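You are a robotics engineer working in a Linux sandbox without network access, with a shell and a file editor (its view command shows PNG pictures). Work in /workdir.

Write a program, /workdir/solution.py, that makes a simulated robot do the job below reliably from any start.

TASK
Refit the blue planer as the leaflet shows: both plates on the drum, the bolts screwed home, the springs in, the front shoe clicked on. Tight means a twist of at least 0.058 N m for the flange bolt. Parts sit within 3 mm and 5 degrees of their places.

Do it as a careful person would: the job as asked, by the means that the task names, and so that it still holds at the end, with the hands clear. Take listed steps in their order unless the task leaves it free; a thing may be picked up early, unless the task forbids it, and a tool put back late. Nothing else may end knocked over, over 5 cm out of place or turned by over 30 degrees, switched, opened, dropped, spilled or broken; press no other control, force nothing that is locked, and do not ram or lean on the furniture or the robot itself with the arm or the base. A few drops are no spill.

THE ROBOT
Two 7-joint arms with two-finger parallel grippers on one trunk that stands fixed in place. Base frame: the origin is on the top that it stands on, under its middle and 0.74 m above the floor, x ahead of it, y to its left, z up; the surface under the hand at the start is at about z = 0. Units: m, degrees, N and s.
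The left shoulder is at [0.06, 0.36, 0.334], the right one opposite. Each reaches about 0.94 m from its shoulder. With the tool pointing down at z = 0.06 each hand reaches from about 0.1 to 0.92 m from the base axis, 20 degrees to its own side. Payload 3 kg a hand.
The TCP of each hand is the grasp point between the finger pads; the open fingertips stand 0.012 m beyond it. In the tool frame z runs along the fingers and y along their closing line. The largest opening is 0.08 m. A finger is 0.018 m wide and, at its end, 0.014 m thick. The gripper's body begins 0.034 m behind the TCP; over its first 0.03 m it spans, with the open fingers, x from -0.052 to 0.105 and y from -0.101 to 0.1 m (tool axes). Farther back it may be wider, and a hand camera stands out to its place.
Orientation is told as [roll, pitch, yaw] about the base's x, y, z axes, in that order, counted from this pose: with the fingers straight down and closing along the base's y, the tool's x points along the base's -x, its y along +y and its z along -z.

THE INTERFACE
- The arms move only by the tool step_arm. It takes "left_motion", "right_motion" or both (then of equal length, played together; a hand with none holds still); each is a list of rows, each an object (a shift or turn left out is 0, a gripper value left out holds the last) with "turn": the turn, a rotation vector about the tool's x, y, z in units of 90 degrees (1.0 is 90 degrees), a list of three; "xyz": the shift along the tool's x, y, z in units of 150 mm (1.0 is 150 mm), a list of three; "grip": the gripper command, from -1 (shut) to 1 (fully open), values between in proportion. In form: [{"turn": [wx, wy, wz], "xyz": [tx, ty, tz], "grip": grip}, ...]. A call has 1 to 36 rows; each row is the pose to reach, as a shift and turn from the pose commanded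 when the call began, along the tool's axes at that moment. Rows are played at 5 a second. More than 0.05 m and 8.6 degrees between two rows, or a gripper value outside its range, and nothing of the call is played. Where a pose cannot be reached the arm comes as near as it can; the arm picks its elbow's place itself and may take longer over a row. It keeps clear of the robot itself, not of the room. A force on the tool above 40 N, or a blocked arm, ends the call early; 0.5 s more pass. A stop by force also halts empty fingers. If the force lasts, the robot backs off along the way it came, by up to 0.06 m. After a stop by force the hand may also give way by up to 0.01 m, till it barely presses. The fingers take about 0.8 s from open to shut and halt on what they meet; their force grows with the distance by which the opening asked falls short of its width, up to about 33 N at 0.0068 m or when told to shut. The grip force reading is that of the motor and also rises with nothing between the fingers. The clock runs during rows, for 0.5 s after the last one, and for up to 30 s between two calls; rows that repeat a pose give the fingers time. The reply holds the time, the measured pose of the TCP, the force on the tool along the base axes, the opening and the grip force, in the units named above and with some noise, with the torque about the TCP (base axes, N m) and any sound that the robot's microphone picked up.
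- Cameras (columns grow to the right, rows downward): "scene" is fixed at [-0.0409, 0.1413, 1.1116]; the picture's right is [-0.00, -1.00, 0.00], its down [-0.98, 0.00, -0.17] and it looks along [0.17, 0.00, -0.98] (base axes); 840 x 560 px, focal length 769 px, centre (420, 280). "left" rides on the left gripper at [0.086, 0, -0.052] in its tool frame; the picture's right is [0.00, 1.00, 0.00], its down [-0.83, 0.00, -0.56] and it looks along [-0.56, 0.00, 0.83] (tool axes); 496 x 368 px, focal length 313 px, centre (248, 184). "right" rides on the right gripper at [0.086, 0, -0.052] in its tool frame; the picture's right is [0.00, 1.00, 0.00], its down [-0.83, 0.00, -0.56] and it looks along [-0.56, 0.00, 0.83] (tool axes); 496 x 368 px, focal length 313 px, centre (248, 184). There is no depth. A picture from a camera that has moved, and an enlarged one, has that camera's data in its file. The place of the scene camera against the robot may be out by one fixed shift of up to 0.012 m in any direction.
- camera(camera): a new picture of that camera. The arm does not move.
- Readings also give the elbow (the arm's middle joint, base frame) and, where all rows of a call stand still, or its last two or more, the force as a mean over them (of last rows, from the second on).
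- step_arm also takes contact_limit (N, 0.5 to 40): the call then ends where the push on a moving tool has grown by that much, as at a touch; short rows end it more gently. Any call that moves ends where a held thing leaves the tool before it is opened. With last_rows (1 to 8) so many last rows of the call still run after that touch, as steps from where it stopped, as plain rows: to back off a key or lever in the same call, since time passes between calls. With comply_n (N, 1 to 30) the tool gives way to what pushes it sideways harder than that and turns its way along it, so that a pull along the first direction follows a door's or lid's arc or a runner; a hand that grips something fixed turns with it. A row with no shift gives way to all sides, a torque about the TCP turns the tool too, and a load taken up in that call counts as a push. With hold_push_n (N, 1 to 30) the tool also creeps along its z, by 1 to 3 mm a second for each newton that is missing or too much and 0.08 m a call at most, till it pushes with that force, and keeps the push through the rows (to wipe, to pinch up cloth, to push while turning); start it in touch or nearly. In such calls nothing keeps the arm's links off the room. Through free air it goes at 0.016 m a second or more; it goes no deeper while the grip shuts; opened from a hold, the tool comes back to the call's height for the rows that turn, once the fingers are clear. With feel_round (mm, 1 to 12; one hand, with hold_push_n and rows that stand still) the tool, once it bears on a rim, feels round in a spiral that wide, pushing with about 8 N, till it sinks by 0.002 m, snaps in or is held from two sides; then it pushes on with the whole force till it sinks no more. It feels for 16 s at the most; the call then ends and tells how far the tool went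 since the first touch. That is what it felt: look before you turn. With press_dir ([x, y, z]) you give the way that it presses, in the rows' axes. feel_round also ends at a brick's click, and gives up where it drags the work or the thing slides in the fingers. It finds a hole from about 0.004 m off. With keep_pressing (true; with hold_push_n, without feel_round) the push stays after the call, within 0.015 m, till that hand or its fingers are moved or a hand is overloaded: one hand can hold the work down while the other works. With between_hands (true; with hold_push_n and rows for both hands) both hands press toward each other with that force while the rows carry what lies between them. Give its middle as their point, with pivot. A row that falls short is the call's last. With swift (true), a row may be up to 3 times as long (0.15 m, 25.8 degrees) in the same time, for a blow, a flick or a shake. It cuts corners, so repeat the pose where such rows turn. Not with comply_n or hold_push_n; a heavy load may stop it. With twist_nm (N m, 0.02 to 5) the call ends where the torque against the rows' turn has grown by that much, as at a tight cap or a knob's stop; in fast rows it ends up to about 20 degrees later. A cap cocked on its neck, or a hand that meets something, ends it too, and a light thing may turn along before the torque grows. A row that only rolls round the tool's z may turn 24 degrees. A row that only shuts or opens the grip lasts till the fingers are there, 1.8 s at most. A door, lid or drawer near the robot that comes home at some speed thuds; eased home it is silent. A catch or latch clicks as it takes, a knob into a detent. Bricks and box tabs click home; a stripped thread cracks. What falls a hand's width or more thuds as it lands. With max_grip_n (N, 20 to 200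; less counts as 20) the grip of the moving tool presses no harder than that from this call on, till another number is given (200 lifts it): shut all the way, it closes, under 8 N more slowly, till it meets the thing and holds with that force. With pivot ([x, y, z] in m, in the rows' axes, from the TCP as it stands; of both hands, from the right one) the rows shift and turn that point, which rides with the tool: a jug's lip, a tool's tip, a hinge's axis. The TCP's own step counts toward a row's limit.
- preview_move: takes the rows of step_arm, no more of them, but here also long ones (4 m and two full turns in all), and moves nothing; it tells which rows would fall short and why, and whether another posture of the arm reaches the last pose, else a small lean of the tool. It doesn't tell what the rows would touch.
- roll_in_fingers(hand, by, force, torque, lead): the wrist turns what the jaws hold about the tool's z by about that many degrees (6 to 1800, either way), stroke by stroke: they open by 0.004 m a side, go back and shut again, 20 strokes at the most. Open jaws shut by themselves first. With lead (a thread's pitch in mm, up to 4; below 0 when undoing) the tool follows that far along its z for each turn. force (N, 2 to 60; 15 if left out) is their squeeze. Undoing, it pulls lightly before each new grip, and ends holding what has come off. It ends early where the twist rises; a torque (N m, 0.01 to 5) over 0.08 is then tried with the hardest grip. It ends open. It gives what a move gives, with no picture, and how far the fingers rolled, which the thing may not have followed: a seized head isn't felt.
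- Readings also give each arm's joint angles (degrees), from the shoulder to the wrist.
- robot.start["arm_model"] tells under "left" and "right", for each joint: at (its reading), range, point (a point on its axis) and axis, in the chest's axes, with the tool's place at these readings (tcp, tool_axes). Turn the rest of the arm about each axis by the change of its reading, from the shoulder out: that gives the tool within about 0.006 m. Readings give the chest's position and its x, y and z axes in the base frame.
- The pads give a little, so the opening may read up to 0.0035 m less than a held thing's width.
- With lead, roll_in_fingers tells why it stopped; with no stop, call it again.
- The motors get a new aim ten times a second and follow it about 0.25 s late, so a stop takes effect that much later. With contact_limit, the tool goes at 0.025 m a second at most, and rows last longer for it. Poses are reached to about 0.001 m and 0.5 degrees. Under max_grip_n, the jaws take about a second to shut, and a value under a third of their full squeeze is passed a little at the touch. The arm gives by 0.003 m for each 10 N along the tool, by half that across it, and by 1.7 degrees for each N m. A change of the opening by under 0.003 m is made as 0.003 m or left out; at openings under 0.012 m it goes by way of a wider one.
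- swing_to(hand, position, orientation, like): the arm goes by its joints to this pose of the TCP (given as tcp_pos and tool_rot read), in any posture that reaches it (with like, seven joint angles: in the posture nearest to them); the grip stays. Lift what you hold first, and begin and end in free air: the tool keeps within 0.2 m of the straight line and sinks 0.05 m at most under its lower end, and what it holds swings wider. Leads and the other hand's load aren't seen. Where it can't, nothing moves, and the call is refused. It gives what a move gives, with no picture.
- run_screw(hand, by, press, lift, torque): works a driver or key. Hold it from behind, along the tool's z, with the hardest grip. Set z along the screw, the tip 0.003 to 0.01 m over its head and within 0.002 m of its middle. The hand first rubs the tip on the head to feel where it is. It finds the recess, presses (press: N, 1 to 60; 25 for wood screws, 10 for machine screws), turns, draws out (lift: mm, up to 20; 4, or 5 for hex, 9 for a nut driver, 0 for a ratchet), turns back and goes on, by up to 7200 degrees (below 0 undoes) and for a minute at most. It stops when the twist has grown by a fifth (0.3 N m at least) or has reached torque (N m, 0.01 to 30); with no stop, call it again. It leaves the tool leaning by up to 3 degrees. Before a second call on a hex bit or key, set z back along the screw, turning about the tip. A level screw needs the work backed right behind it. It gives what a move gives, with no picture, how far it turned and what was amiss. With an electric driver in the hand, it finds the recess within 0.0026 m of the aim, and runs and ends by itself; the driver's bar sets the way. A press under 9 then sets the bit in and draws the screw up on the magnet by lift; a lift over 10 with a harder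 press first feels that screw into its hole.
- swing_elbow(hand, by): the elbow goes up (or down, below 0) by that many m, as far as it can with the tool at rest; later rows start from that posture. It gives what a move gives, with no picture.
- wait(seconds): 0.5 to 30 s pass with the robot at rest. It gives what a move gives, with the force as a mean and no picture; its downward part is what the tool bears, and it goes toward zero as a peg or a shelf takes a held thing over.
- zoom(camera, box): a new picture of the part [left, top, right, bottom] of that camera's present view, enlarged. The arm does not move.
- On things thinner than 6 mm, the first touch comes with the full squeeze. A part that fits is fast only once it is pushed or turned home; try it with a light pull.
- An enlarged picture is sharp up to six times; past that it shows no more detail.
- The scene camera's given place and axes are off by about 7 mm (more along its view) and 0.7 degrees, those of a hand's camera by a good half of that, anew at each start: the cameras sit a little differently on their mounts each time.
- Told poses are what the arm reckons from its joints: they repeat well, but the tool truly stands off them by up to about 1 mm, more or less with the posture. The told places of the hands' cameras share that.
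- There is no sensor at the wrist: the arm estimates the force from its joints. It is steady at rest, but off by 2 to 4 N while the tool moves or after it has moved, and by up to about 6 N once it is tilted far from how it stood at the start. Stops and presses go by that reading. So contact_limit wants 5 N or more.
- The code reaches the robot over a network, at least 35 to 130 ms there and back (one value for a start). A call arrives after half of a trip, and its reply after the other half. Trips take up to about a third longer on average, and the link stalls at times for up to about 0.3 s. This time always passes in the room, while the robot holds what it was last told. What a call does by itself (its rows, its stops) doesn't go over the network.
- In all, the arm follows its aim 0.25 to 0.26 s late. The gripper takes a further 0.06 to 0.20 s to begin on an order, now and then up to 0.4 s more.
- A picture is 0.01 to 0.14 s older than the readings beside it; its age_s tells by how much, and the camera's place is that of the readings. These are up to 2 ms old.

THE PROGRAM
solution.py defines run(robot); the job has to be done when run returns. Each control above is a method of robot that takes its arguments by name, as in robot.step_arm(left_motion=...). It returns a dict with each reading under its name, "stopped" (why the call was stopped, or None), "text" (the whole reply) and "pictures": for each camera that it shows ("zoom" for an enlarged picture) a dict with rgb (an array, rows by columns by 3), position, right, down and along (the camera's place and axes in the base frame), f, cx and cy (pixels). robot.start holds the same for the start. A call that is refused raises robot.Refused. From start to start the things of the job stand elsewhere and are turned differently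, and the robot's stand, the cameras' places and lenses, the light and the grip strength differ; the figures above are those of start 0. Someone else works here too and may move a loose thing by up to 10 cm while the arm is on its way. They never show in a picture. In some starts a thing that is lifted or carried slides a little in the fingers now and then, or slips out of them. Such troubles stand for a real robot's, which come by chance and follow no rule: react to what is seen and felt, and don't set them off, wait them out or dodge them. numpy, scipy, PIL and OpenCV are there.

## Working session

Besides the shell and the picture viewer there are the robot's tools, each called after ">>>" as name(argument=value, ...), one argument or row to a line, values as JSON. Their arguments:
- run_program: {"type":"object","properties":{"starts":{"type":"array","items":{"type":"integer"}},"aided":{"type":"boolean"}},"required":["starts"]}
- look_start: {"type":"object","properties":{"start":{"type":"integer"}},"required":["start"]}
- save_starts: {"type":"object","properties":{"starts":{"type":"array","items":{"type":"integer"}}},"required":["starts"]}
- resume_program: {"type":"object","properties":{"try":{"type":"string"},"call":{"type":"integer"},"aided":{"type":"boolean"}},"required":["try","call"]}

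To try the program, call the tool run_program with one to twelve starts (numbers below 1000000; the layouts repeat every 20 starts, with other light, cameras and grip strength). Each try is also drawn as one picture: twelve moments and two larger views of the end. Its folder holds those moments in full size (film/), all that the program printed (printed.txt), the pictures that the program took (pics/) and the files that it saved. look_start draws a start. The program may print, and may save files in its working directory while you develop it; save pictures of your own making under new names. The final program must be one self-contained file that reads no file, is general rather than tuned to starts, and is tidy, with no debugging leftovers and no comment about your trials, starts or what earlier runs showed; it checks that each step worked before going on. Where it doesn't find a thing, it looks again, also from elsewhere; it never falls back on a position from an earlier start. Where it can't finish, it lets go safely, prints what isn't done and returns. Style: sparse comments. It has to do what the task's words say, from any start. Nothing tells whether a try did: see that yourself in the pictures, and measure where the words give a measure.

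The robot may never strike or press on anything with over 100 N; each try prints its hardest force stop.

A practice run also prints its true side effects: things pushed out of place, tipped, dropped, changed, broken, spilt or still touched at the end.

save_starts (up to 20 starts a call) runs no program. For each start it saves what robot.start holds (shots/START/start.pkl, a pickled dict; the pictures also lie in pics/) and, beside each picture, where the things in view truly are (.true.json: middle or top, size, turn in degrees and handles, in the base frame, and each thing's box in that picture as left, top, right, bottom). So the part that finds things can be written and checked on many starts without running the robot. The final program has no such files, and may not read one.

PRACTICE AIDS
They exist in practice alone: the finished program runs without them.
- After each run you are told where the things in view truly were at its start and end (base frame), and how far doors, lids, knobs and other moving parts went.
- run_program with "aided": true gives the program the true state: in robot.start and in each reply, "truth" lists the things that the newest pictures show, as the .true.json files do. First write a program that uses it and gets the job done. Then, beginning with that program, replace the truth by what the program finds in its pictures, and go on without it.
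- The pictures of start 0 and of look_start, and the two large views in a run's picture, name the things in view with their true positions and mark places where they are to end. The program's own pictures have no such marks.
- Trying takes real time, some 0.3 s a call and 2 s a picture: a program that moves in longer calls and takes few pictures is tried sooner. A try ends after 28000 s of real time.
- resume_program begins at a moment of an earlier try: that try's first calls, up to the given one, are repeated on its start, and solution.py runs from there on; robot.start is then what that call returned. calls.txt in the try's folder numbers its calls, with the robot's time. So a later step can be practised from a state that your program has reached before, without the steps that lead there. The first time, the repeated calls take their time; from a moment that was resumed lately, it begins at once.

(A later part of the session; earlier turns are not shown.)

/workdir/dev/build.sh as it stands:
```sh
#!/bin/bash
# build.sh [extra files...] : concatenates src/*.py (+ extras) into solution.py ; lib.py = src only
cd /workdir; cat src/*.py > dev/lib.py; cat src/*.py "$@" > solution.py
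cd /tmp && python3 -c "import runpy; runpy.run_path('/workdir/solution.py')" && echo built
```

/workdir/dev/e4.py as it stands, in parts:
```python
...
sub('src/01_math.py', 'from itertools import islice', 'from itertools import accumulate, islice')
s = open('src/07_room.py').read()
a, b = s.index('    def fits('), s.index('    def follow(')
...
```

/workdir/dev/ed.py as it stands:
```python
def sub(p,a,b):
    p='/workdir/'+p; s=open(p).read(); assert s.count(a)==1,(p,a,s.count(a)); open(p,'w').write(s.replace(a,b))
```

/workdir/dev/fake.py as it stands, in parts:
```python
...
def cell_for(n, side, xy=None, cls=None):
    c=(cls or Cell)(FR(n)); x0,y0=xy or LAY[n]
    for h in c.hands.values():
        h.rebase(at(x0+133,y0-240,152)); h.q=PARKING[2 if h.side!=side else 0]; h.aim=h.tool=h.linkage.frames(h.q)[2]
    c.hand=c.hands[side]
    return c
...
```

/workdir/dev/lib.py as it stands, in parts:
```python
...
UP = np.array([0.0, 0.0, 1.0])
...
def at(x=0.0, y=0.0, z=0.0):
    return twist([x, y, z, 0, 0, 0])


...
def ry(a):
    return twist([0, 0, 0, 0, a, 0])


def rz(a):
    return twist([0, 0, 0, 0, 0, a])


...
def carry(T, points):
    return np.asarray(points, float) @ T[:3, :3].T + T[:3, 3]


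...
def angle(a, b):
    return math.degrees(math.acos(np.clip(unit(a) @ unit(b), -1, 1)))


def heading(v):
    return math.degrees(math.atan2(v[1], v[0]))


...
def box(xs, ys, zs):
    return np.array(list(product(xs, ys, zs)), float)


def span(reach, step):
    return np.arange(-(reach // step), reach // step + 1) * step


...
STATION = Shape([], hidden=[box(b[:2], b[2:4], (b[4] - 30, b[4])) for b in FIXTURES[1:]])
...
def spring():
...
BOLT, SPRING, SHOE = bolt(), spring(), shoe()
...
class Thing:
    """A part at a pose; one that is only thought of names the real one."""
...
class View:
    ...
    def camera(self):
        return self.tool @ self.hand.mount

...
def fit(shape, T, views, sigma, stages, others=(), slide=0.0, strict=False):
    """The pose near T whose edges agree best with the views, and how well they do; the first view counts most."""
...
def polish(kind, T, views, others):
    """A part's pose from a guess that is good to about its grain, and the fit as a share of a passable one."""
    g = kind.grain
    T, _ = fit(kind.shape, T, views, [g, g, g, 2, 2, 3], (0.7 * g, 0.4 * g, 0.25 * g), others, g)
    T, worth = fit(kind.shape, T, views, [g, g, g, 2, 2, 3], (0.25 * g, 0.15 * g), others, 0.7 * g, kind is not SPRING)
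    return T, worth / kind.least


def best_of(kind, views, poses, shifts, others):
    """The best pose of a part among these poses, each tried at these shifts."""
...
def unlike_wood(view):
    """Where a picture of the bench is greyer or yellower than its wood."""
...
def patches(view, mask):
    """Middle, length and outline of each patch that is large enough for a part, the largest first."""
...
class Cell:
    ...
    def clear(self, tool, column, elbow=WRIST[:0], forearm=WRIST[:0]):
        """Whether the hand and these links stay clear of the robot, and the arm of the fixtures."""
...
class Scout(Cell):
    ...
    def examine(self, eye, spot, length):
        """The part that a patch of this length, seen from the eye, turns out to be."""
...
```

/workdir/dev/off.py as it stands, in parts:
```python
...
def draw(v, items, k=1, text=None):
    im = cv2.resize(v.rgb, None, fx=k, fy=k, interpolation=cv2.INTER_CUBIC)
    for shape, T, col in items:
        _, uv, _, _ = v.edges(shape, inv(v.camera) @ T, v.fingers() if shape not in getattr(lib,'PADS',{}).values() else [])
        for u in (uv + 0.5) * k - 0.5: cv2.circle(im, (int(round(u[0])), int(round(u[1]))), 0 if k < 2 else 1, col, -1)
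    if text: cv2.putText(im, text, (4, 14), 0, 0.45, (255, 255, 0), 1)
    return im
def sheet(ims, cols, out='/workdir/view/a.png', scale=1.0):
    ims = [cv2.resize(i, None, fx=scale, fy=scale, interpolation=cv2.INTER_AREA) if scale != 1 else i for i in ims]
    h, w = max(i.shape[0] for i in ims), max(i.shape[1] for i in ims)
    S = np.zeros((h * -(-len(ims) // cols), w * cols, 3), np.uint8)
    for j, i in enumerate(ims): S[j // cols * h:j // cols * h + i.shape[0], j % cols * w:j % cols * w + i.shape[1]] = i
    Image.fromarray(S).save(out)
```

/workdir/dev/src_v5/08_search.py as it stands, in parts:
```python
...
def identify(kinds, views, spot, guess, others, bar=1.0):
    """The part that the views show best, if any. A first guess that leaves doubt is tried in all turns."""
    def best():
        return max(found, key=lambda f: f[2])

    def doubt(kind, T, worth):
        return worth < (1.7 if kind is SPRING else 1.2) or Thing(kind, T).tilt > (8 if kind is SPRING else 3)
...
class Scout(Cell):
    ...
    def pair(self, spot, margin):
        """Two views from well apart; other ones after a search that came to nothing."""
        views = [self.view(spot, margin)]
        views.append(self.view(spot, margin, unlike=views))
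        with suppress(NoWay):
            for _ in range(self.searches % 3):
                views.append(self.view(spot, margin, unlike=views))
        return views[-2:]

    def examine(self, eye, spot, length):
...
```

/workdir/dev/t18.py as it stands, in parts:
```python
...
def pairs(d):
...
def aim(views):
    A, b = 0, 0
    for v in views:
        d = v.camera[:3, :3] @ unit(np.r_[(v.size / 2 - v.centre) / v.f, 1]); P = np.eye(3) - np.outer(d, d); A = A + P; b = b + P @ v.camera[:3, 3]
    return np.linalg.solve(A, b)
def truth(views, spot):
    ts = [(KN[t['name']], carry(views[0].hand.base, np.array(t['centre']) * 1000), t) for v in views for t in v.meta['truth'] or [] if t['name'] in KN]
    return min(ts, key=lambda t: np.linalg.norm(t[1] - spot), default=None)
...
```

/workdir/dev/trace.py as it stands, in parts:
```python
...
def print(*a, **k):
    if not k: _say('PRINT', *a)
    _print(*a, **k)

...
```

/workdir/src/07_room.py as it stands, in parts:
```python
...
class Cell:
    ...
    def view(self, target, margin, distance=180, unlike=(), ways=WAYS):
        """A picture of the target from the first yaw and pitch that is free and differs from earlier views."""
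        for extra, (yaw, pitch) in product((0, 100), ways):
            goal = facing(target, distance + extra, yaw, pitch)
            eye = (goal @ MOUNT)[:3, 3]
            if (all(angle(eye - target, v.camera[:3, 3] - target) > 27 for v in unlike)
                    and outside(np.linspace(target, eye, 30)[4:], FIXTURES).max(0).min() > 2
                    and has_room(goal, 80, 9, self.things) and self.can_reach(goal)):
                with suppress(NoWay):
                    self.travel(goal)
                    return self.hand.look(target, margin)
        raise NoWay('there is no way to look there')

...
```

```bash
cd /workdir && cat dev/t18.py; echo ------; cat dev/t9.py; echo ------; cat dev/t11.py; echo -----; cat dev/drops.py; echo -----; cat dev/rec.py dev/trace.py dev/noscrew.py; ls runs | tail -30
```

```text
# examine pairs of runs: collect (views, truth) ; t18.py RUN ... prints worth at the true pose
from fake import *
KN = {'setting plate': SETTING, 'drum clamp plate': CLAMP, 'flange bolt': BOLT, 'shoe spring': SPRING, 'front shoe': SHOE}
def pairs(d):
    vs = load_run('/workdir/runs/' + d, shared=False); out = []; i = 0
    while i < len(vs):
        if vs[i].tag.count('pair<examine'):
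            j = i
            while j + 1 < len(vs) and vs[j + 1].tag == vs[i].tag: j += 1
            if j > i:
                a, b = vs[j - 1], vs[j]; scan = next(v for v in vs[i::-1] if 'view<scan' in v.tag)
                out.append((j, scan, [a, b]))
            i = j
        i += 1
    return out
def aim(views):
    A, b = 0, 0
    for v in views:
        d = v.camera[:3, :3] @ unit(np.r_[(v.size / 2 - v.centre) / v.f, 1]); P = np.eye(3) - np.outer(d, d); A = A + P; b = b + P @ v.camera[:3, 3]
    return np.linalg.solve(A, b)
def truth(views, spot):
    ts = [(KN[t['name']], carry(views[0].hand.base, np.array(t['centre']) * 1000), t) for v in views for t in v.meta['truth'] or [] if t['name'] in KN]
    return min(ts, key=lambda t: np.linalg.norm(t[1] - spot), default=None)
if __name__ == '__main__':
    ims = []
    for d in sys.argv[1:]:
        for j, scan, views in pairs(d):
            spot = aim(views); t = truth(views, spot)
            if t and t[0] is SPRING and np.linalg.norm(t[1] - spot) < 25 and t[1][1] < -45 and t[1][0] < -150 and len(ims) < 6:
                print(d, j, 'spot', spot.round(1), 'true', t[1].round(1), t[2]['tilt'])
                T, w = best_of(SPRING, views, [at(*t[1]) @ R for R in SPRING.rests[:6]], box(span(2, 1), span(2, 1), span(2, 1)), [(STATION, np.eye(4), -1)])
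                print('   near truth', carry(T, SPRING.middle).round(1), Thing(SPRING, T).tilt, w)
                ims += [draw(v, [], 1, d) for v in views]; break
    sheet(ims, 3, scale=0.8)
------
# examine on the drop dataset
from ds import *
from fake import *
LOG=[]
_b,_t=lib.best_of,lib.tumbled
def b(kind,*a):
    r=_b(kind,*a); LOG.append('%s%s%.2f'%(kind.name[:2],'~' if sys._getframe(1).f_code.co_name=='tumbled' else ' ',r[1])); return r
lib.best_of=b
part=int(sys.argv[1])
for i,(s,n,vs) in enumerate(cases()):
    if i%2!=part: continue
    c=cell_for(int(s)%20,'right',cls=Fitter); c.pair=lambda *a: vs[1:3]
    mask=unlike_wood(vs[0])
    known=[Thing(KINDS[k],T) for k,T in n['known']]
    for t in known: mask&=~cover(vs[0],t.corners,3)
    c.things=known
    ps=patches(vs[0],mask); uv=vs[0].pixels(n['p'])
    ps=[p for p in ps if cv2.pointPolygonTest(p[2].astype(np.float32),tuple(map(float,uv)),True)>-8]
    head='%2s %-7s %s t%3d'%(s,n['kind'][:7],n['p'].round(),n['t']['tilt'])
    if not ps: print(head,'NO PATCH',flush=True); continue
    LOG.clear(); t0=time.time()
    t=c.examine(vs[0].camera[:3,3],*ps[0][:2])
    print(head,'L%3.0f'%ps[0][1],'->','%s t%3.0f e%s'%(t.kind.name[:7],t.tilt,(t.middle-n['p']).round()) if t else 'NONE','|',*LOG,'%.0fs'%(time.time()-t0),flush=True)
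------
# false finds on empty seats
from ds import *
from fake import *
LOG=[]
_b=lib.best_of
def b(kind,*a):
    r=_b(kind,*a); LOG.append('%s%.2f'%('~' if sys._getframe(1).f_code.co_name=='tumbled' else '',r[1])); return r
lib.best_of=b
for d in sys.argv[1:]:
    vs=[v for v in load_run('runs/'+d,shared=False) if 'inspect' in v.tag]
    c=cell_for(0,'right',cls=Fitter)
    def go(name,views,f,things):
        LOG.clear(); c.pair=lambda *a: views; c.things=list(things); t0=time.time(); t=f()
        t=t or (c.things[len(things):] or [None])[0]
        print(d,name,'->',t and (t.middle.round(),round(t.tilt)),*LOG,'%.0fs'%(time.time()-t0),flush=True)
    S=[Thing(k,s) for k,s in SEATS]
    go('clamp on setting',vs[0:2],lambda:c.inspect(*SEATS[1]),S[:1])
    go('bolt on clamp',vs[2:4],lambda:c.inspect(*SEATS[2]),S[:2])
    go('spring in empty',vs[2:4],lambda:c.inspect(*SEATS[5]),S[:2])
    go('top bolt drum',vs[2:4],lambda:c.scan_planer(BOLT,PLANER_SPOTS[1]),S[:2])
    go('top bolt front',vs[2:4],lambda:c.scan_planer(BOLT,PLANER_SPOTS[0]),S[:2])
    go('top spring front',vs[2:4],lambda:c.scan_planer(SPRING,PLANER_SPOTS[0]),S[:2])
    go('top bolt sole',vs[2:4],lambda:c.scan_planer(BOLT,PLANER_SPOTS[2]),S[:2])
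    go('top spring sole',vs[2:4],lambda:c.scan_planer(SPRING,PLANER_SPOTS[2]),S[:2])
    go('top clamp drum',vs[0:2],lambda:c.scan_planer(CLAMP,PLANER_SPOTS[1]),S[:1])
    go('top shoe front',vs[2:4],lambda:c.scan_planer(SHOE,PLANER_SPOTS[0]),S[:2])
    go('shoe on empty',vs[2:4],lambda:c.inspect(*SEATS[7]),S[:2])
-----


# lets go of a carried part at a random row: _DROP[0] = rows still to carry
_DROP = [None]
_RNG = [None]
_play = Hand.play
def _dropping_play(self, path, opening=None, **options):
    k = _DROP[0]
    if k is None or not _DROP[1].taken is not None or options or opening is not None: return _play(self, path, opening, **options)
    if k >= len(path):
        _DROP[0] -= len(path); return _play(self, path, opening, **options)
    _DROP[0] = None
    part = (path + path[-1:] * 3)[:k + 3]
    rows = self.rows(part)
    for r in rows[self.side + '_motion'][k:]: r['grip'] = float(np.clip((self.opening + 9) / 40 - 1, -1, 1))
    self.read(self.robot.step_arm(**rows)); self.aim = self.tool
    _say('DROPPED near', path[k][:3, 3])
    self.grip(0)
    self.stopped = 'the held thing left the tool (test)'
    return False
Hand.play = _dropping_play
def _arm_drop(cell, lo=2, hi=22):
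    if _RNG[0] is None: _RNG[0] = np.random.default_rng(int(abs(cell.hand.q).sum() * 10) + _SEED)
    _DROP[:] = [int(_RNG[0].integers(lo, hi)), cell]
_SEED = 0
-----


import pickle as _pk, time as _time, sys as _sys
_VIEWS = []
_TRUTH = [None]
_look = Hand.look
def _rec_look(self, *a, **k):
    v = _look(self, *a, **k)
    f, tags = _sys._getframe(1), []
    while f and len(tags) < 4:
        tags.append(f.f_code.co_name); f = f.f_back
    _VIEWS.append(dict(side=self.side, tool=v.tool, told=v.told, told_mount=self.told_mount, read=self.tool, aim=self.aim, base=self.linkage.base, calibrated=self.calibrated, opening=v.opening, mount=self.mount, tag='<'.join(tags), note=_NOTE[0], q=self.q, truth=_TRUTH[0]))
    _pk.dump(_VIEWS, open('views.pkl', 'wb'))
    return v
_NOTE = [None]
Hand.look = _rec_look
_read = Hand.read
def _rec_read(self, reply):
    _read(self, reply)
    if reply.get('truth'): _TRUTH[0] = reply['truth']
Hand.read = _rec_read
np.set_printoptions(precision=2, suppress=True, linewidth=160)


_CLOCK = [0]
_LOG = open('trace.txt', 'w')
def _say(*a): print('%5.0f' % _CLOCK[0], *a, file=_LOG, flush=True)
_read2 = Hand.read
def _tr_read(self, reply):
    _read2(self, reply); _CLOCK[0] = reply.get('clock', 0)
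    heard = [l for l in reply['text'].split('\n') if 'heard' in l.lower()]
    if reply['stopped'] or heard: _say('   stop:', str(reply['stopped']).replace('the force on the tool ','').replace('changed by as much as was asked','touch').replace('stopped in ','').replace('; the commanded pos','')[:150 if 'limit' in str(reply['stopped']) else 45], heard or '', 'at', self.tool[:3, 3], 'F', self.force, 'o %.1f' % self.opening)
Hand.read = _tr_read
_NAMES = {'setting plate': 'setting', 'clamp plate': 'clamp', 'bolt': 'bolt', 'spring': 'spring', 'front shoe': 'front shoe'}
def _true(cell, thing):
    ts = [t for t in _TRUTH[0] or [] if _NAMES[thing.kind.name] in t['name']]
    if not ts: return ''
    cs = [carry(cell.hand.linkage.base, np.array(t['centre']) * 1000) for t in ts]
    k = int(np.argmin([np.linalg.norm(c - thing.middle) for c in cs]))
    return 'err %s tilt %d' % ((thing.middle - cs[k]).round(1), ts[k]['tilt'])
def _show(cell, r):
    if isinstance(r, Thing):
        cell.hand.read(cell.robot.wait(seconds=0.5)) if 0 else None
        return '%s@%s yaw %.0f tilt %.0f %s' % (r.kind.name, r.middle.round(1), heading(r.pose[:3, 0]), r.tilt, _true(cell, r))
    if isinstance(r, Kind): return r.name
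    if isinstance(r, Grip): return 'grip %s tool %s w %.0f o %.1f' % (_show(cell, r.thing), _show(cell, r.tool), r.hold.width, r.opening)
    if isinstance(r, np.ndarray): return str(untwist(r @ DOWN if r[2, 2] < 0 else r).round(1) if r.shape == (4, 4) else r.round(1))
    if isinstance(r, (tuple, list)): return '(' + ', '.join(_show(cell, x) for x in r[:4]) + ')'
    if isinstance(r, float): return '%.1f' % r
    return str(r)[:40]
def _wrap(cls, name, args=True):
    f = getattr(cls, name, None)
    if f is None: return
    def g(self, *a, **k):
        t0 = _time.process_time(); _WORTH.clear()
        try: r = f(self, *a, **k)
        except Exception as e:
            _say(name, _show(self, a) if args else '', 'RAISED', type(e).__name__, e, _WORTH[-3:]); raise
        _say(name, _show(self, a) if args else '', '->', _show(self, r), _WORTH[-3:] or '', '[%.0fs]' % (_time.process_time() - t0), 'slid %s' % untwist(r @ inv(a[1])).round(1) if name == 'in_hand' else '')
        _WORTH.clear()
        return r
    setattr(cls, name, g)
_WORTH = []
_best, _pol = best_of, polish
def polish(*a):
    r = _pol(*a)
    if _sys._getframe(1).f_code.co_name != '<genexpr>': _WORTH.append(round(r[1], 2))
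    return r
def best_of(*a):
    r = _best(*a); _WORTH.append(round(r[1], 2)); return r
for _n in ('bring_out', 'scan', 'look_again', 'click', 'nudge', 'recover'): _wrap(Fitter, _n)
for _n in ('examine', 'inspect', 'in_hand', 'insert', 'screw', 'drag', 'rock', 'lay', 'move_out', 'set_down', 'scan_planer'): _wrap(Fitter, _n, False)
_wrap(Fitter, 'pick')
_rebase = Hand.rebase
def _tr_rebase(self, T):
    if self.calibrated: _say('   rebase', T[:3, 3])
    _rebase(self, T)
Hand.rebase = _tr_rebase
_look3 = Hand.look
def _tr_look(self, *a, **k):
    cam, zoom = self.robot.camera, self.robot.zoom
    class R:
        def __getattr__(s, n):
            def call(**kw):
                r = getattr(robot, n)(**kw)
                if r.get('truth'): _TRUTH[0] = r['truth']
                return r
            return call
    robot, self.robot = self.robot, R()
    try: return _look3(self, *a, **k)
    finally: self.robot = robot
Hand.look = _tr_look
_swing = Hand.swing
def _tr_swing(self, q):
    _say('   swing', self.side, q.round()); _swing(self, q)
Hand.swing = _tr_swing
_SNAPS = []
def _snap(cell, tag):
    hands = {s: {k: v for k, v in vars(h).items() if k not in ('robot', 'linkage')} | {'linkage': dict(vars(h.linkage))} for s, h in cell.hands.items()}
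    things = [(t.kind.name, t.pose, t.seated) for t in cell.things]
    _SNAPS.append(dict(tag=tag, clock=_CLOCK[0], hands=hands, things=things, parked=set(cell.parked), side=cell.hand and cell.hand.side))
    _pk.dump(_SNAPS, open('snaps.pkl', 'wb'))
def _snapped(name):
    f = getattr(Fitter, name, None)
    if f is None: return
    def g(self, *a, **k):
        if self.hand: self.hand.read(self.robot.wait(seconds=0.5)); _snap(self, name + ' ' + _show(self, a))
        return f(self, *a, **k)
    setattr(Fitter, name, g)
for _n in ('fetch', 'screw'): _snapped(_n)
def _restore(robot, s):
    kinds = {k.name: k for k in (SETTING, CLAMP, BOLT, SPRING, SHOE)}
    init = Hand.__init__
    def fake(self, robot, side):
        self.heard_snap = False; vars(self).update(s['hands'][side]); self.robot = robot
        self.linkage = Linkage.__new__(Linkage); vars(self.linkage).update(s['hands'][side]['linkage'])
    Hand.__init__ = fake
    c = Fitter(robot); Hand.__init__ = init
    c.parked, c.hand = s['parked'], c.hands[s['side']]
    for n, T, seated in s['things']:
        c.things.append(Thing(kinds[n], T)); c.things[-1].seated = seated
    return c
_print = print
def print(*a, **k):
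    if not k: _say('PRINT', *a)
    _print(*a, **k)

def _tr_reaches(self, vias):
    r = self.robot.preview_move(**self.rows(vias))
    ok = self.side + ' hand would fall short' not in r
    if not ok: _say('   preview', len(vias), vias[-1][:3, 3], r['text'][:260].replace('\n', ' '))
    return ok
Hand.reaches = _tr_reaches
_in_place = in_place
def in_place(thing, seat, *limits):
    return _in_place(thing, seat, *(ROUGHLY[BOLT] if thing and thing.kind is BOLT else limits))
def _noscrew(self, bolt, seat):
    self.inspect = lambda *a: (vars(self).pop('inspect'), bolt)[1]
    return True
Fitter.screw = _noscrew
046_start22
046_start24
046_start9
047_start0
047_start10
047_start11
047_start12
047_start16
047_start4
047_start6
047_start7
048_start0
048_start10
048_start11
048_start12
048_start16
048_start4
048_start6
048_start7
049_start0
049_start10
049_start11
049_start12
049_start16
049_start4
049_start6
049_start7
050_start9
051_start16
052_start16
```

```bash
cd /workdir && cp -r src dev/src_v6 && PYTHONPATH=dev python3 - <<'E'
from ed import sub
sub('src/08_search.py', '''    def best():
        return max(found, key=lambda f: f[2])
''', '''    def best():
        # Seen from its end, a spring passes for a bolt more easily than a bolt for a spring.
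        return max(found, key=lambda f: f[2] * (1.35 if f[0] is SPRING and f[2] > bar else 1))
''')
sub('src/08_search.py', '''        """Two views from well apart; other ones after a search that came to nothing."""
        views = [self.view(spot, margin)]
        views.append(self.view(spot, margin, unlike=views))
        with suppress(NoWay):
            for _ in range(self.searches % 3):
                views.append(self.view(spot, margin, unlike=views))
        return views[-2:]
''', '''        """Two views from well apart, the second slanting if it can; other ones after a search that came to nothing."""
        def sights():
            return [view.camera[:3, 3] - spot for view in views]

        views = [self.view(spot, margin)]
        with suppress(NoWay):
            for _ in range(1 + self.searches % 3):
                views.append(self.view(spot, margin, unlike=[UP, *sights()]))
        return views[-2:] if len(views) > 1 else views + [self.view(spot, margin, unlike=sights())]
''')
sub('src/07_room.py', '''        """A picture of the target from the first yaw and pitch that is free and differs from earlier views."""''',
 '''        """A picture of the target from the first yaw and pitch that is free and unlike these directions."""''')
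sub('src/07_room.py', "all(angle(eye - target, v.camera[:3, 3] - target) > 27 for v in unlike)", "all(angle(eye - target, direction) > 27 for direction in unlike)")
E
dev/build.sh; cat dev/off.py dev/ds.py dev/fake.py
```

```text
built
import sys; sys.path.insert(0,'/workdir/dev')
from lib import *
import lib, pickle, glob, json, time, os
from PIL import Image, ImageDraw
np.set_printoptions(precision=2, suppress=True, linewidth=160)
class FakeHand:
    def __init__(s, side): s.side, s.mount, s.told_mount = side, MOUNT, MOUNT
def load_run(d, shared=True):
    meta = pickle.load(open(d + '/views.pkl', 'rb'))
    fs = [f for f in sorted(glob.glob(d + '/pics/*.png'), key=lambda f: int(os.path.basename(f).split('_')[0])) if not os.path.basename(f).startswith('000_') and 'scene' not in f]
    hands = {s: FakeHand(s) for s in ('left', 'right')}
    out = []
    for m, f in zip(meta, fs):
        pic = json.load(open(f[:-4] + '.json')); pic['rgb'] = np.array(Image.open(f).convert('RGB'))
        h = hands[m['side']] if shared else FakeHand(m['side'])
        h.mount, h.told_mount, h.planer, h.base = m['mount'], m.get('told_mount', MOUNT), m.get('planer'), m.get('base')
        v = View(pic, h, m.get('told', m['tool'] @ MOUNT), m['opening']); v.tag, v.file, v.meta, v.note = m['tag'], f, m, m.get('note')
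        out.append(v)
    return out
def draw(v, items, k=1, text=None):
    im = cv2.resize(v.rgb, None, fx=k, fy=k, interpolation=cv2.INTER_CUBIC)
    for shape, T, col in items:
        _, uv, _, _ = v.edges(shape, inv(v.camera) @ T, v.fingers() if shape not in getattr(lib,'PADS',{}).values() else [])
        for u in (uv + 0.5) * k - 0.5: cv2.circle(im, (int(round(u[0])), int(round(u[1]))), 0 if k < 2 else 1, col, -1)
    if text: cv2.putText(im, text, (4, 14), 0, 0.45, (255, 255, 0), 1)
    return im
def sheet(ims, cols, out='/workdir/view/a.png', scale=1.0):
    ims = [cv2.resize(i, None, fx=scale, fy=scale, interpolation=cv2.INTER_AREA) if scale != 1 else i for i in ims]
    h, w = max(i.shape[0] for i in ims), max(i.shape[1] for i in ims)
    S = np.zeros((h * -(-len(ims) // cols), w * cols, 3), np.uint8)
    for j, i in enumerate(ims): S[j // cols * h:j // cols * h + i.shape[0], j % cols * w:j % cols * w + i.shape[1]] = i
    Image.fromarray(S).save(out)
from off import *
KINDS={k.name:k for k in (SETTING,CLAMP,BOLT,SPRING,SHOE)}
def cases(runs=None):
    for d in runs or sorted(glob.glob('/workdir/runs/046_start*')):
        groups={}
        for v in load_run(d,shared=False):
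            if v.note: groups.setdefault(tuple(v.note['p']),[]).append(v)
        for vs in groups.values():
            if len(vs)>=3: yield d.split('_start')[1],vs[0].note,vs
def odd(n):
    p=n['p']
    home=[(-133,240),(-133,188),(-116,145),(-146,145),(-131,121),(-114,-31),(-152,-31),(-133,-89),(27,0),(-27,0),(0,0),(0,-56)]
    return n['t']['tilt']>3 or min(np.hypot(p[0]-x,p[1]-y) for x,y in home)>4
from off import *
LAY={0:(144,200),1:(244,200),2:(194,250),3:(244,350),4:(194,250),5:(194,250),6:(244,200),7:(244,200),8:(244,250),9:(244,100),10:(194,200),11:(244,150),12:(194,150),13:(244,300),14:(144,150),15:(244,250),16:(244,100),17:(144,200),18:(244,300),19:(244,100)}
class FR:
    Refused=RuntimeError
    def __init__(s,n): s.start=pickle.load(open(f'/workdir/shots/{n}/start.pkl','rb'))
def cell_for(n, side, xy=None, cls=None):
    c=(cls or Cell)(FR(n)); x0,y0=xy or LAY[n]
    for h in c.hands.values():
        h.rebase(at(x0+133,y0-240,152)); h.q=PARKING[2 if h.side!=side else 0]; h.aim=h.tool=h.linkage.frames(h.q)[2]
    c.hand=c.hands[side]
    return c
def why(c,q):
    linkage=c.hand.linkage
    column, arm, hand = linkage.balls(q)
    other = next(h for h in c.hands.values() if h is not c.hand)
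    others = np.vstack(other.linkage.balls(other.q))
    moving = np.vstack([arm, hand]); local = np.c_[carry(inv(linkage.base), moving[:, :3]), moving[:, 3]]
    free = np.linalg.norm(outside(arm, np.vstack([FIXTURES, KEEP_OUT])).clip(0), axis=0) - arm[:, 3:]
    return dict(q=q.round(),slack=round(linkage.slack(q)),free=round(free.min()),others=round(apart(moving,others)),post=round(apart(local,MAST)),foot=round(over(local,MAST_FOOT)),own=round(apart(moving[7:],column)))
```

```bash
cd /workdir && cat > dev/t19.py <<'E'
# replay examine on recorded runs: t19.py part RUN...
from t18 import *
LOG=[]
_b=lib.best_of
def b(kind,*a):
    r=_b(kind,*a); LOG.append('%s%s%.2f'%(kind.name[:2],'~' if sys._getframe(1).f_code.co_name=='tumbled' else ' ',r[1])); return r
lib.best_of=b
def replay(d, j, scan, views, show=True):
    spot=aim(views); t=truth(views,spot)
    c=cell_for(int(d.split('start')[1])%20,'right',cls=Fitter); c.pair=lambda *a: views
    ps=patches(scan,unlike_wood(scan))
    if not ps: return
    p=min(ps,key=lambda p: np.linalg.norm((p[0]-spot)[:2]))
    LOG.clear(); t0=time.time()
    r=c.examine(scan.camera[:3,3],np.r_[spot[:2],-135] if np.linalg.norm((p[0]-spot)[:2])>10 else p[0], p[1] if np.linalg.norm((p[0]-spot)[:2])<10 else 20)
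    near=t and np.linalg.norm(t[1]-spot)<30
    ok=bool(r)==bool(near) and (not r or r.kind is t[0] and np.linalg.norm(r.middle-t[1])<4)
    print('ok ' if ok else 'BAD',d,j,'%s t%d %s'%(t[0].name[:7],t[2]['tilt'],t[1].round()) if near else 'nothing','->','%s t%3.0f e%s'%(r.kind.name[:7],r.tilt,(r.middle-t[1]).round(1) if t else '') if r else 'NONE','|',*LOG,flush=True)
if __name__=='__main__':
    for d in sys.argv[2:]:
        for j,scan,views in pairs(d):
            spot=aim(views); t=truth(views,spot)
            if t and t[0].name[:2] in sys.argv[1].split(',') and (t[0] is not BOLT or t[2]['tilt']>10 or 'all' in sys.argv[1]): replay(d,j,scan,views)
E
cd dev && (timeout 550 python3 t19.py bo 047_start0 048_start0 049_start0 > /tmp/a.txt 2>&1 &  timeout 550 python3 t19.py sp 049_start12 049_start16 049_start0 049_start6 > /tmp/b.txt 2>&1; wait; cat /tmp/a.txt /tmp/b.txt)
```

```text
Traceback (most recent call last):
  File "/workdir/dev/t19.py", line 21, in <module>
    for j,scan,views in pairs(d):
                        ~~~~~^^^
  File "/workdir/dev/t18.py", line 5, in pairs
    vs = load_run('/workdir/runs/' + d, shared=False); out = []; i = 0
  File "/workdir/dev/off.py", line 9, in load_run
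    meta = pickle.load(open(d + '/views.pkl', 'rb'))
                       ~~~~^^^^^^^^^^^^^^^^^^^^^^^^
FileNotFoundError: [Errno 2] No such file or directory: '/workdir/runs/047_start0/views.pkl'
ok  049_start12 56 spring t0 [-157.  -51. -138.] -> spring t  0 e[ 0.6 -0.3  0.7] | sp 1.21 bo 1.22 bo~1.27
ok  049_start12 64 spring t0 [-106.  -55. -138.] -> spring t  0 e[1.  1.  0.6] | sp 2.17
ok  049_start12 73 spring t0 [-157.  -52. -138.] -> spring t 13 e[1.4 1.6 2.3] | sp 1.55 bo 1.08 sp~1.95
ok  049_start12 82 spring t0 [-106.  -55. -138.] -> spring t  0 e[1.4 0.6 0.6] | sp 2.16
ok  049_start12 91 spring t0 [-157.  -52. -138.] -> spring t 13 e[1.3 1.6 2.7] | sp 1.55 bo 1.01 sp~1.95
ok  049_start12 100 spring t0 [-106.  -55. -138.] -> spring t  0 e[1.1 0.8 0.6] | sp 2.14
ok  049_start12 109 spring t0 [-157.  -52. -138.] -> spring t 14 e[1.2 1.6 2.4] | sp 1.55 bo 1.04 sp~1.94
ok  049_start12 118 spring t0 [-157.  -52. -138.] -> spring t 13 e[1.5 1.6 1.9] | sp 1.55 bo 1.07 sp~1.96
ok  049_start12 129 spring t0 [-106.  -55. -138.] -> spring t  0 e[1.1 0.8 0.6] | sp 2.20
ok  049_start12 135 spring t0 [-106.  -54. -138.] -> spring t  0 e[ 0.5 -0.5  0.6] | sp 2.05
ok  049_start12 141 spring t0 [-106.  -55. -138.] -> spring t  0 e[1.1 0.8 0.6] | sp 2.19
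ok  049_start16 60 spring t0 [-114.  -32. -138.] -> spring t  0 e[-0.3  0.3  0.3] | sp 2.27
ok  049_start0 88 spring t0 [-113.  -33. -138.] -> spring t  0 e[-1.6  0.2  0.5] | sp 2.16
ok  049_start0 112 spring t0 [-129.  -63. -138.] -> spring t 13 e[-1.4 -1.2  2.5] | sp 1.26 bo 1.03 sp~1.70
ok  049_start0 153 spring t0 [-114.  -31. -138.] -> spring t  0 e[0.1 0.1 0.5] | sp 1.70 bo 0.96 sp~1.70
ok  049_start0 184 spring t0 [-130.  -61. -138.] -> spring t 11 e[ 0.6 -0.3  2.1] | sp 1.49 bo 1.23 sp~2.01
ok  049_start0 250 spring t0 [-156.  -64. -138.] -> spring t 11 e[-1.3 -0.3  2. ] | sp 1.24 bo 1.09 sp~1.55
BAD 049_start0 258 spring t0 [-157.  -61. -138.] -> spring t 13 e[-2.9  1.  -5.1] | sp 0.71 bo 0.57 sp~1.15 bo~0.78 sp~1.15 bo~0.74
ok  049_start0 266 spring t0 [-156.  -64. -138.] -> spring t 13 e[-1.7 -0.2  2.1] | sp 1.26 bo 1.02 sp~1.51
ok  049_start6 56 spring t0 [-128.  -61. -138.] -> spring t  0 e[ 0.2 -0.5  0.6] | sp 1.98
ok  049_start6 66 spring t0 [-165.  -61. -138.] -> spring t 12 e[ 2.1 -0.4  2.4] | sp 1.05 bo 1.27 bo~1.31 sp~1.56
ok  049_start6 139 spring t0 [-164.  -62. -138.] -> spring t 12 e[-0.1  1.6  0.9] | sp 1.44 bo 0.95 sp~1.48
```

```bash
cd /workdir/dev && (timeout 550 python3 t19.py bo 049_start0 > /tmp/a.txt 2>&1 &  timeout 550 python3 t19.py bo 048_start0 > /tmp/b.txt 2>&1; wait; cat /tmp/a.txt /tmp/b.txt); ls ../runs/04[58]_start0 ../runs/045* -d
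```

```text
ok  049_start0 44 bolt t102 [-186.  174. -145.] -> bolt t102 e[-0.2  0.1  0.4] | sp 0.41 bo 1.19 bo~1.19 sp~0.38 bo~1.19 sp~0.37
ok  049_start0 51 bolt t102 [-186.  174. -145.] -> bolt t102 e[-0.2  0.1  0.1] | sp 0.35 bo 1.16 bo~1.16 sp~0.40 bo~0.82 sp~0.39
ok  049_start0 58 bolt t102 [  20. -250. -145.] -> bolt t102 e[-0.6 -0.9  0.2] | sp 0.35 bo 1.50 bo~1.50
BAD 049_start0 68 bolt t102 [  21. -251. -145.] -> NONE | sp 0.31 bo 0.88 bo~0.70 sp~0.35 bo~0.68 sp~0.40
ok  049_start0 74 bolt t102 [  21. -251. -145.] -> bolt t103 e[-1.6  0.5  2.5] | sp 0.31 bo 0.85 bo~1.11 sp~0.36 bo~0.64 sp~0.37
BAD 049_start0 80 bolt t102 [  23. -252. -145.] -> NONE | sp 0.27 bo 0.66 bo~0.69 sp~0.34 bo~0.63 sp~0.30
ok  049_start0 220 bolt t102 [  21. -251. -145.] -> bolt t103 e[-0.7 -0.3 -0.7] | sp 0.38 bo 1.38 bo~1.49
ok  049_start0 227 bolt t68 [ 161. -181. -146.] -> bolt t 68 e[-0.5  0.3 -0.5] | sp 0.34 bo 1.33 bo~1.32
ok  049_start0 232 bolt t67 [ 159. -181. -146.] -> bolt t 64 e[-0.2  0.2 -1. ] | sp 0.40 bo 1.15 bo~1.19 sp~0.46 bo~1.04 sp~0.48
ok  048_start0 44 bolt t102 [-186.  174. -145.] -> bolt t102 e[-0.1  0.1  0.5] | sp 0.41 bo 1.19 bo~1.19 sp~0.39 bo~1.19 sp~0.38
../runs/045_start0
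../runs/045_start0
../runs/045_start1
../runs/045_start10
../runs/045_start11
../runs/045_start13
../runs/045_start2
../runs/045_start3
../runs/045_start4
../runs/045_start5
../runs/045_start6
../runs/045_start7
../runs/045_start8
../runs/048_start0
```

```bash
cd /workdir/dev && cat > t20.py <<'E'
from t18 import *
ims=[]
O=[(STATION,np.eye(4),-1)]
for j,scan,views in pairs('049_start0'):
    if j not in (58,68,74,80,220,232): continue
    spot=aim(views); t=truth(views,spot)
    print(j,t[1].round(1),t[2]['tilt'],[ (v.camera[:3,3]-t[1]).round() for v in views], [round(v.f) for v in views])
    res=[]
    for v in views:
        T,w=best_of(BOLT,[v],[at(*t[1])@R for R in BOLT.rests[10:]],box(span(4,1.3),span(4,1.3),(0,)),O)
        m=carry(T,BOLT.middle); d=v.camera[:3,:3].T@(m-t[1])
        print('   single',(m-t[1]).round(1),'in cam',d.round(1),'tilt %.0f head %.0f'%(Thing(BOLT,T).tilt,heading(T[:3,2])),round(w,2))
        ims.append(draw(v,[(BOLT.shape,T,(0,255,0))],1,str(j)))
sheet(ims,4,scale=0.7)
E
python3 t20.py
```

```text
58 [  20.2 -249.8 -145. ] 102 [array([-53.,  -0., 177.]), array([ 37.,  66., 275.])] [1762, 1868]
   single [-0.6 -0.9  0.3] in cam [-0.9 -0.4 -0.5] tilt 102 head -82 1.17
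   single [-0.6 -0.9  0. ] in cam [ 0.1 -1.1  0.3] tilt 102 head -80 1.48
68 [  21.  -251.2 -144.8] 102 [array([-53.,   1., 188.]), array([ 23., -44., 187.])] [1797, 1803]
   single [-0.9  0.3  1.9] in cam [ 0.3 -0.3 -2.1] tilt 102 head -85 1.15
   single [-2.2  0.   1.3] in cam [ 1.9  1.4 -0.9] tilt 104 head -78 0.74
74 [  21.  -251.2 -144.8] 102 [array([-54.,   1., 187.]), array([ 23., -45., 187.])] [1824, 1824]
   single [-1.3  0.4  1.7] in cam [ 0.4 -0.8 -2. ] tilt 102 head -85 1.02
   single [-1.7  0.3  1.7] in cam [ 1.4  1.5 -1.3] tilt 102 head -85 0.77
80 [  23.  -252.2 -144.8] 102 [array([-54.,   3., 188.]), array([ 26.,  47., 187.])] [1797, 1797]
   single [-1.5  1.6  0.4] in cam [ 1.6 -1.3 -0.8] tilt 102 head 61 0.93
   single [-1.3 -0.4 -0.3] in cam [-0.9  0.9  0.6] tilt 103 head 68 0.76
220 [  21.2 -250.8 -145. ] 102 [array([ 37.,  71., 274.]), array([ -0., 212., 190.])] [1886, 1886]
   single [-0.3  0.4  1.7] in cam [ 0.5 -0.2 -1.7] tilt 102 head 60 0.9
   single [-0.1  0.3 -0.6] in cam [-0.1 -0.6  0.2] tilt 102 head 60 1.48
232 [ 159.2 -180.8 -146. ] 67 [array([-86.,  50., 156.]), array([  0., 154., 241.])] [1742, 1868]
   single [1.  2.6 0.1] in cam [ 2.7 -0.3 -0.3] tilt 66 head 179 0.54
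   single [-0.3  0.5 -0.4] in cam [-0.3 -0.6  0. ] tilt 68 head 56 1.47
```

View /workdir/view/a.png

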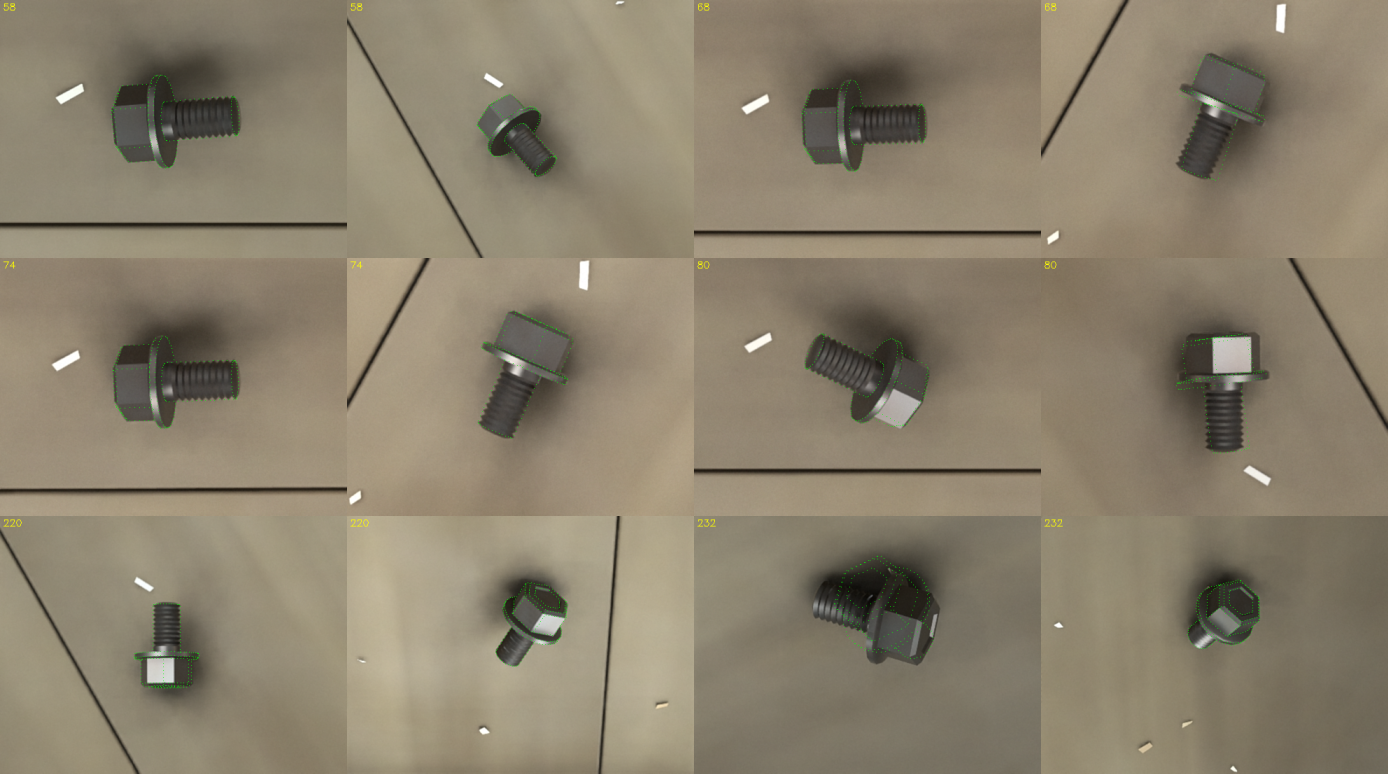

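```bash
cd /workdir/dev && cat > t20.py <<'E'
from t18 import *
ims=[]
O=[(STATION,np.eye(4),-1)]
HEAD={58:-82,68:-85,74:-85,80:62,220:60,232:56}
for j,scan,views in pairs('049_start0'):
    if j not in (68,74,80,232): continue
    spot=aim(views); t=truth(views,spot)
    print(j,t[1].round(1),t[2]['tilt'])
    for vs in ([views[0]],[views[1]],views):
        res=[]
        for spin,dh in product(range(0,60,10),(-6,0,6)):
            T=at(*t[1])@rz(HEAD[j]+dh)@ry(t[2]['tilt'])@rz(spin)@at(*-BOLT.middle)
            T,w=best_of(BOLT,vs,[T],box(span(3,1),span(3,1),span(3,1)),O)
            T,w=polish(BOLT,T,vs,O)
            res.append((w,T))
        res.sort(key=lambda r:-r[0]); w,T=res[0]
        m=carry(T,BOLT.middle); d=vs[0].camera[:3,:3].T@(m-t[1])
        print('   ',len(vs),(m-t[1]).round(1),'in cam',d.round(1),'tilt %.0f head %.0f'%(Thing(BOLT,T).tilt,heading(T[:3,2])),[round(r[0],2) for r in res[:8]], 'loose %.2f'%(fit(BOLT.shape,T,vs,[1,1,1,2,2,3],(0.3,0.2),O,0.9)[1]/BOLT.least))
        if len(vs)==1: ims.append(draw(vs[0],[(BOLT.shape,T,(0,255,0))],2,str(j))[150:600,250:750])
sheet(ims,4,scale=0.75)
E
python3 t20.py
```

```text
68 [  21.  -251.2 -144.8] 102
    1 [-0.9  0.3  1.9] in cam [ 0.3 -0.3 -2. ] tilt 102 head -85 [1.42, 1.42, 1.38, 1.38, 1.38, 1.37, 1.37, 1.37] loose 1.53
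    1 [-1.9 -0.3  2.8] in cam [ 1.8  1.5 -2.5] tilt 103 head -85 [1.01, 1.0, 1.0, 1.0, 1.0, 1.0, 1.0, 0.92] loose 1.45
    2 [-1.3  0.4  3.2] in cam [ 0.4 -0.3 -3.4] tilt 103 head -85 [1.16, 1.16, 1.16, 1.16, 1.16, 1.16, 1.16, 0.94] loose 1.45
74 [  21.  -251.2 -144.8] 102
    1 [-1.3  0.4  1.5] in cam [ 0.4 -0.8 -1.8] tilt 102 head -85 [1.34, 1.34, 1.31, 1.31, 1.31, 1.31, 1.31, 1.31] loose 1.49
    1 [-1.8  0.2  1.8] in cam [ 1.5  1.6 -1.4] tilt 102 head -85 [0.96, 0.96, 0.96, 0.87, 0.86, 0.82, 0.78, 0.77] loose 1.42
    2 [-1.5  0.4  2.1] in cam [ 0.4 -0.8 -2.5] tilt 102 head -85 [1.13, 1.13, 1.12, 1.11, 1.11, 1.11, 1.11, 1.11] loose 1.43
80 [  23.  -252.2 -144.8] 102
    1 [-1.6  1.6  0.9] in cam [ 1.6 -1.3 -1.3] tilt 101 head 61 [1.32, 1.32, 1.31, 1.31, 1.3, 1.3, 1.3, 1.29] loose 1.44
    1 [-0.3  1.1  4.6] in cam [-0.8  0.6 -4.6] tilt 104 head 61 [1.17, 1.16, 1.16, 1.16, 0.86, 0.79, 0.73, 0.72] loose 1.33
    2 [-1.9  1.6  2. ] in cam [ 1.6 -1.3 -2.5] tilt 103 head 60 [0.85, 0.84, 0.84, 0.84, 0.82, 0.82, 0.82, 0.74] loose 1.29
232 [ 159.2 -180.8 -146. ] 67
    1 [-0.5  0.3  0.1] in cam [-0.  -0.5 -0.4] tilt 67 head 56 [1.27, 1.27, 1.27, 1.27, 1.27, 0.92, 0.89, 0.88] loose 1.39
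    1 [-0.3 -0.3 -1.5] in cam [-0.3 -0.6  1.4] tilt 68 head 57 [1.47, 1.46, 1.46, 1.46, 1.46, 1.46, 1.46, 1.46] loose 1.50
    2 [-0.3  0.1 -0.5] in cam [-0.1 -0.5  0.2] tilt 68 head 56 [1.35, 1.35, 1.35, 1.35, 1.35, 1.35, 1.35, 1.35] loose 1.44
```

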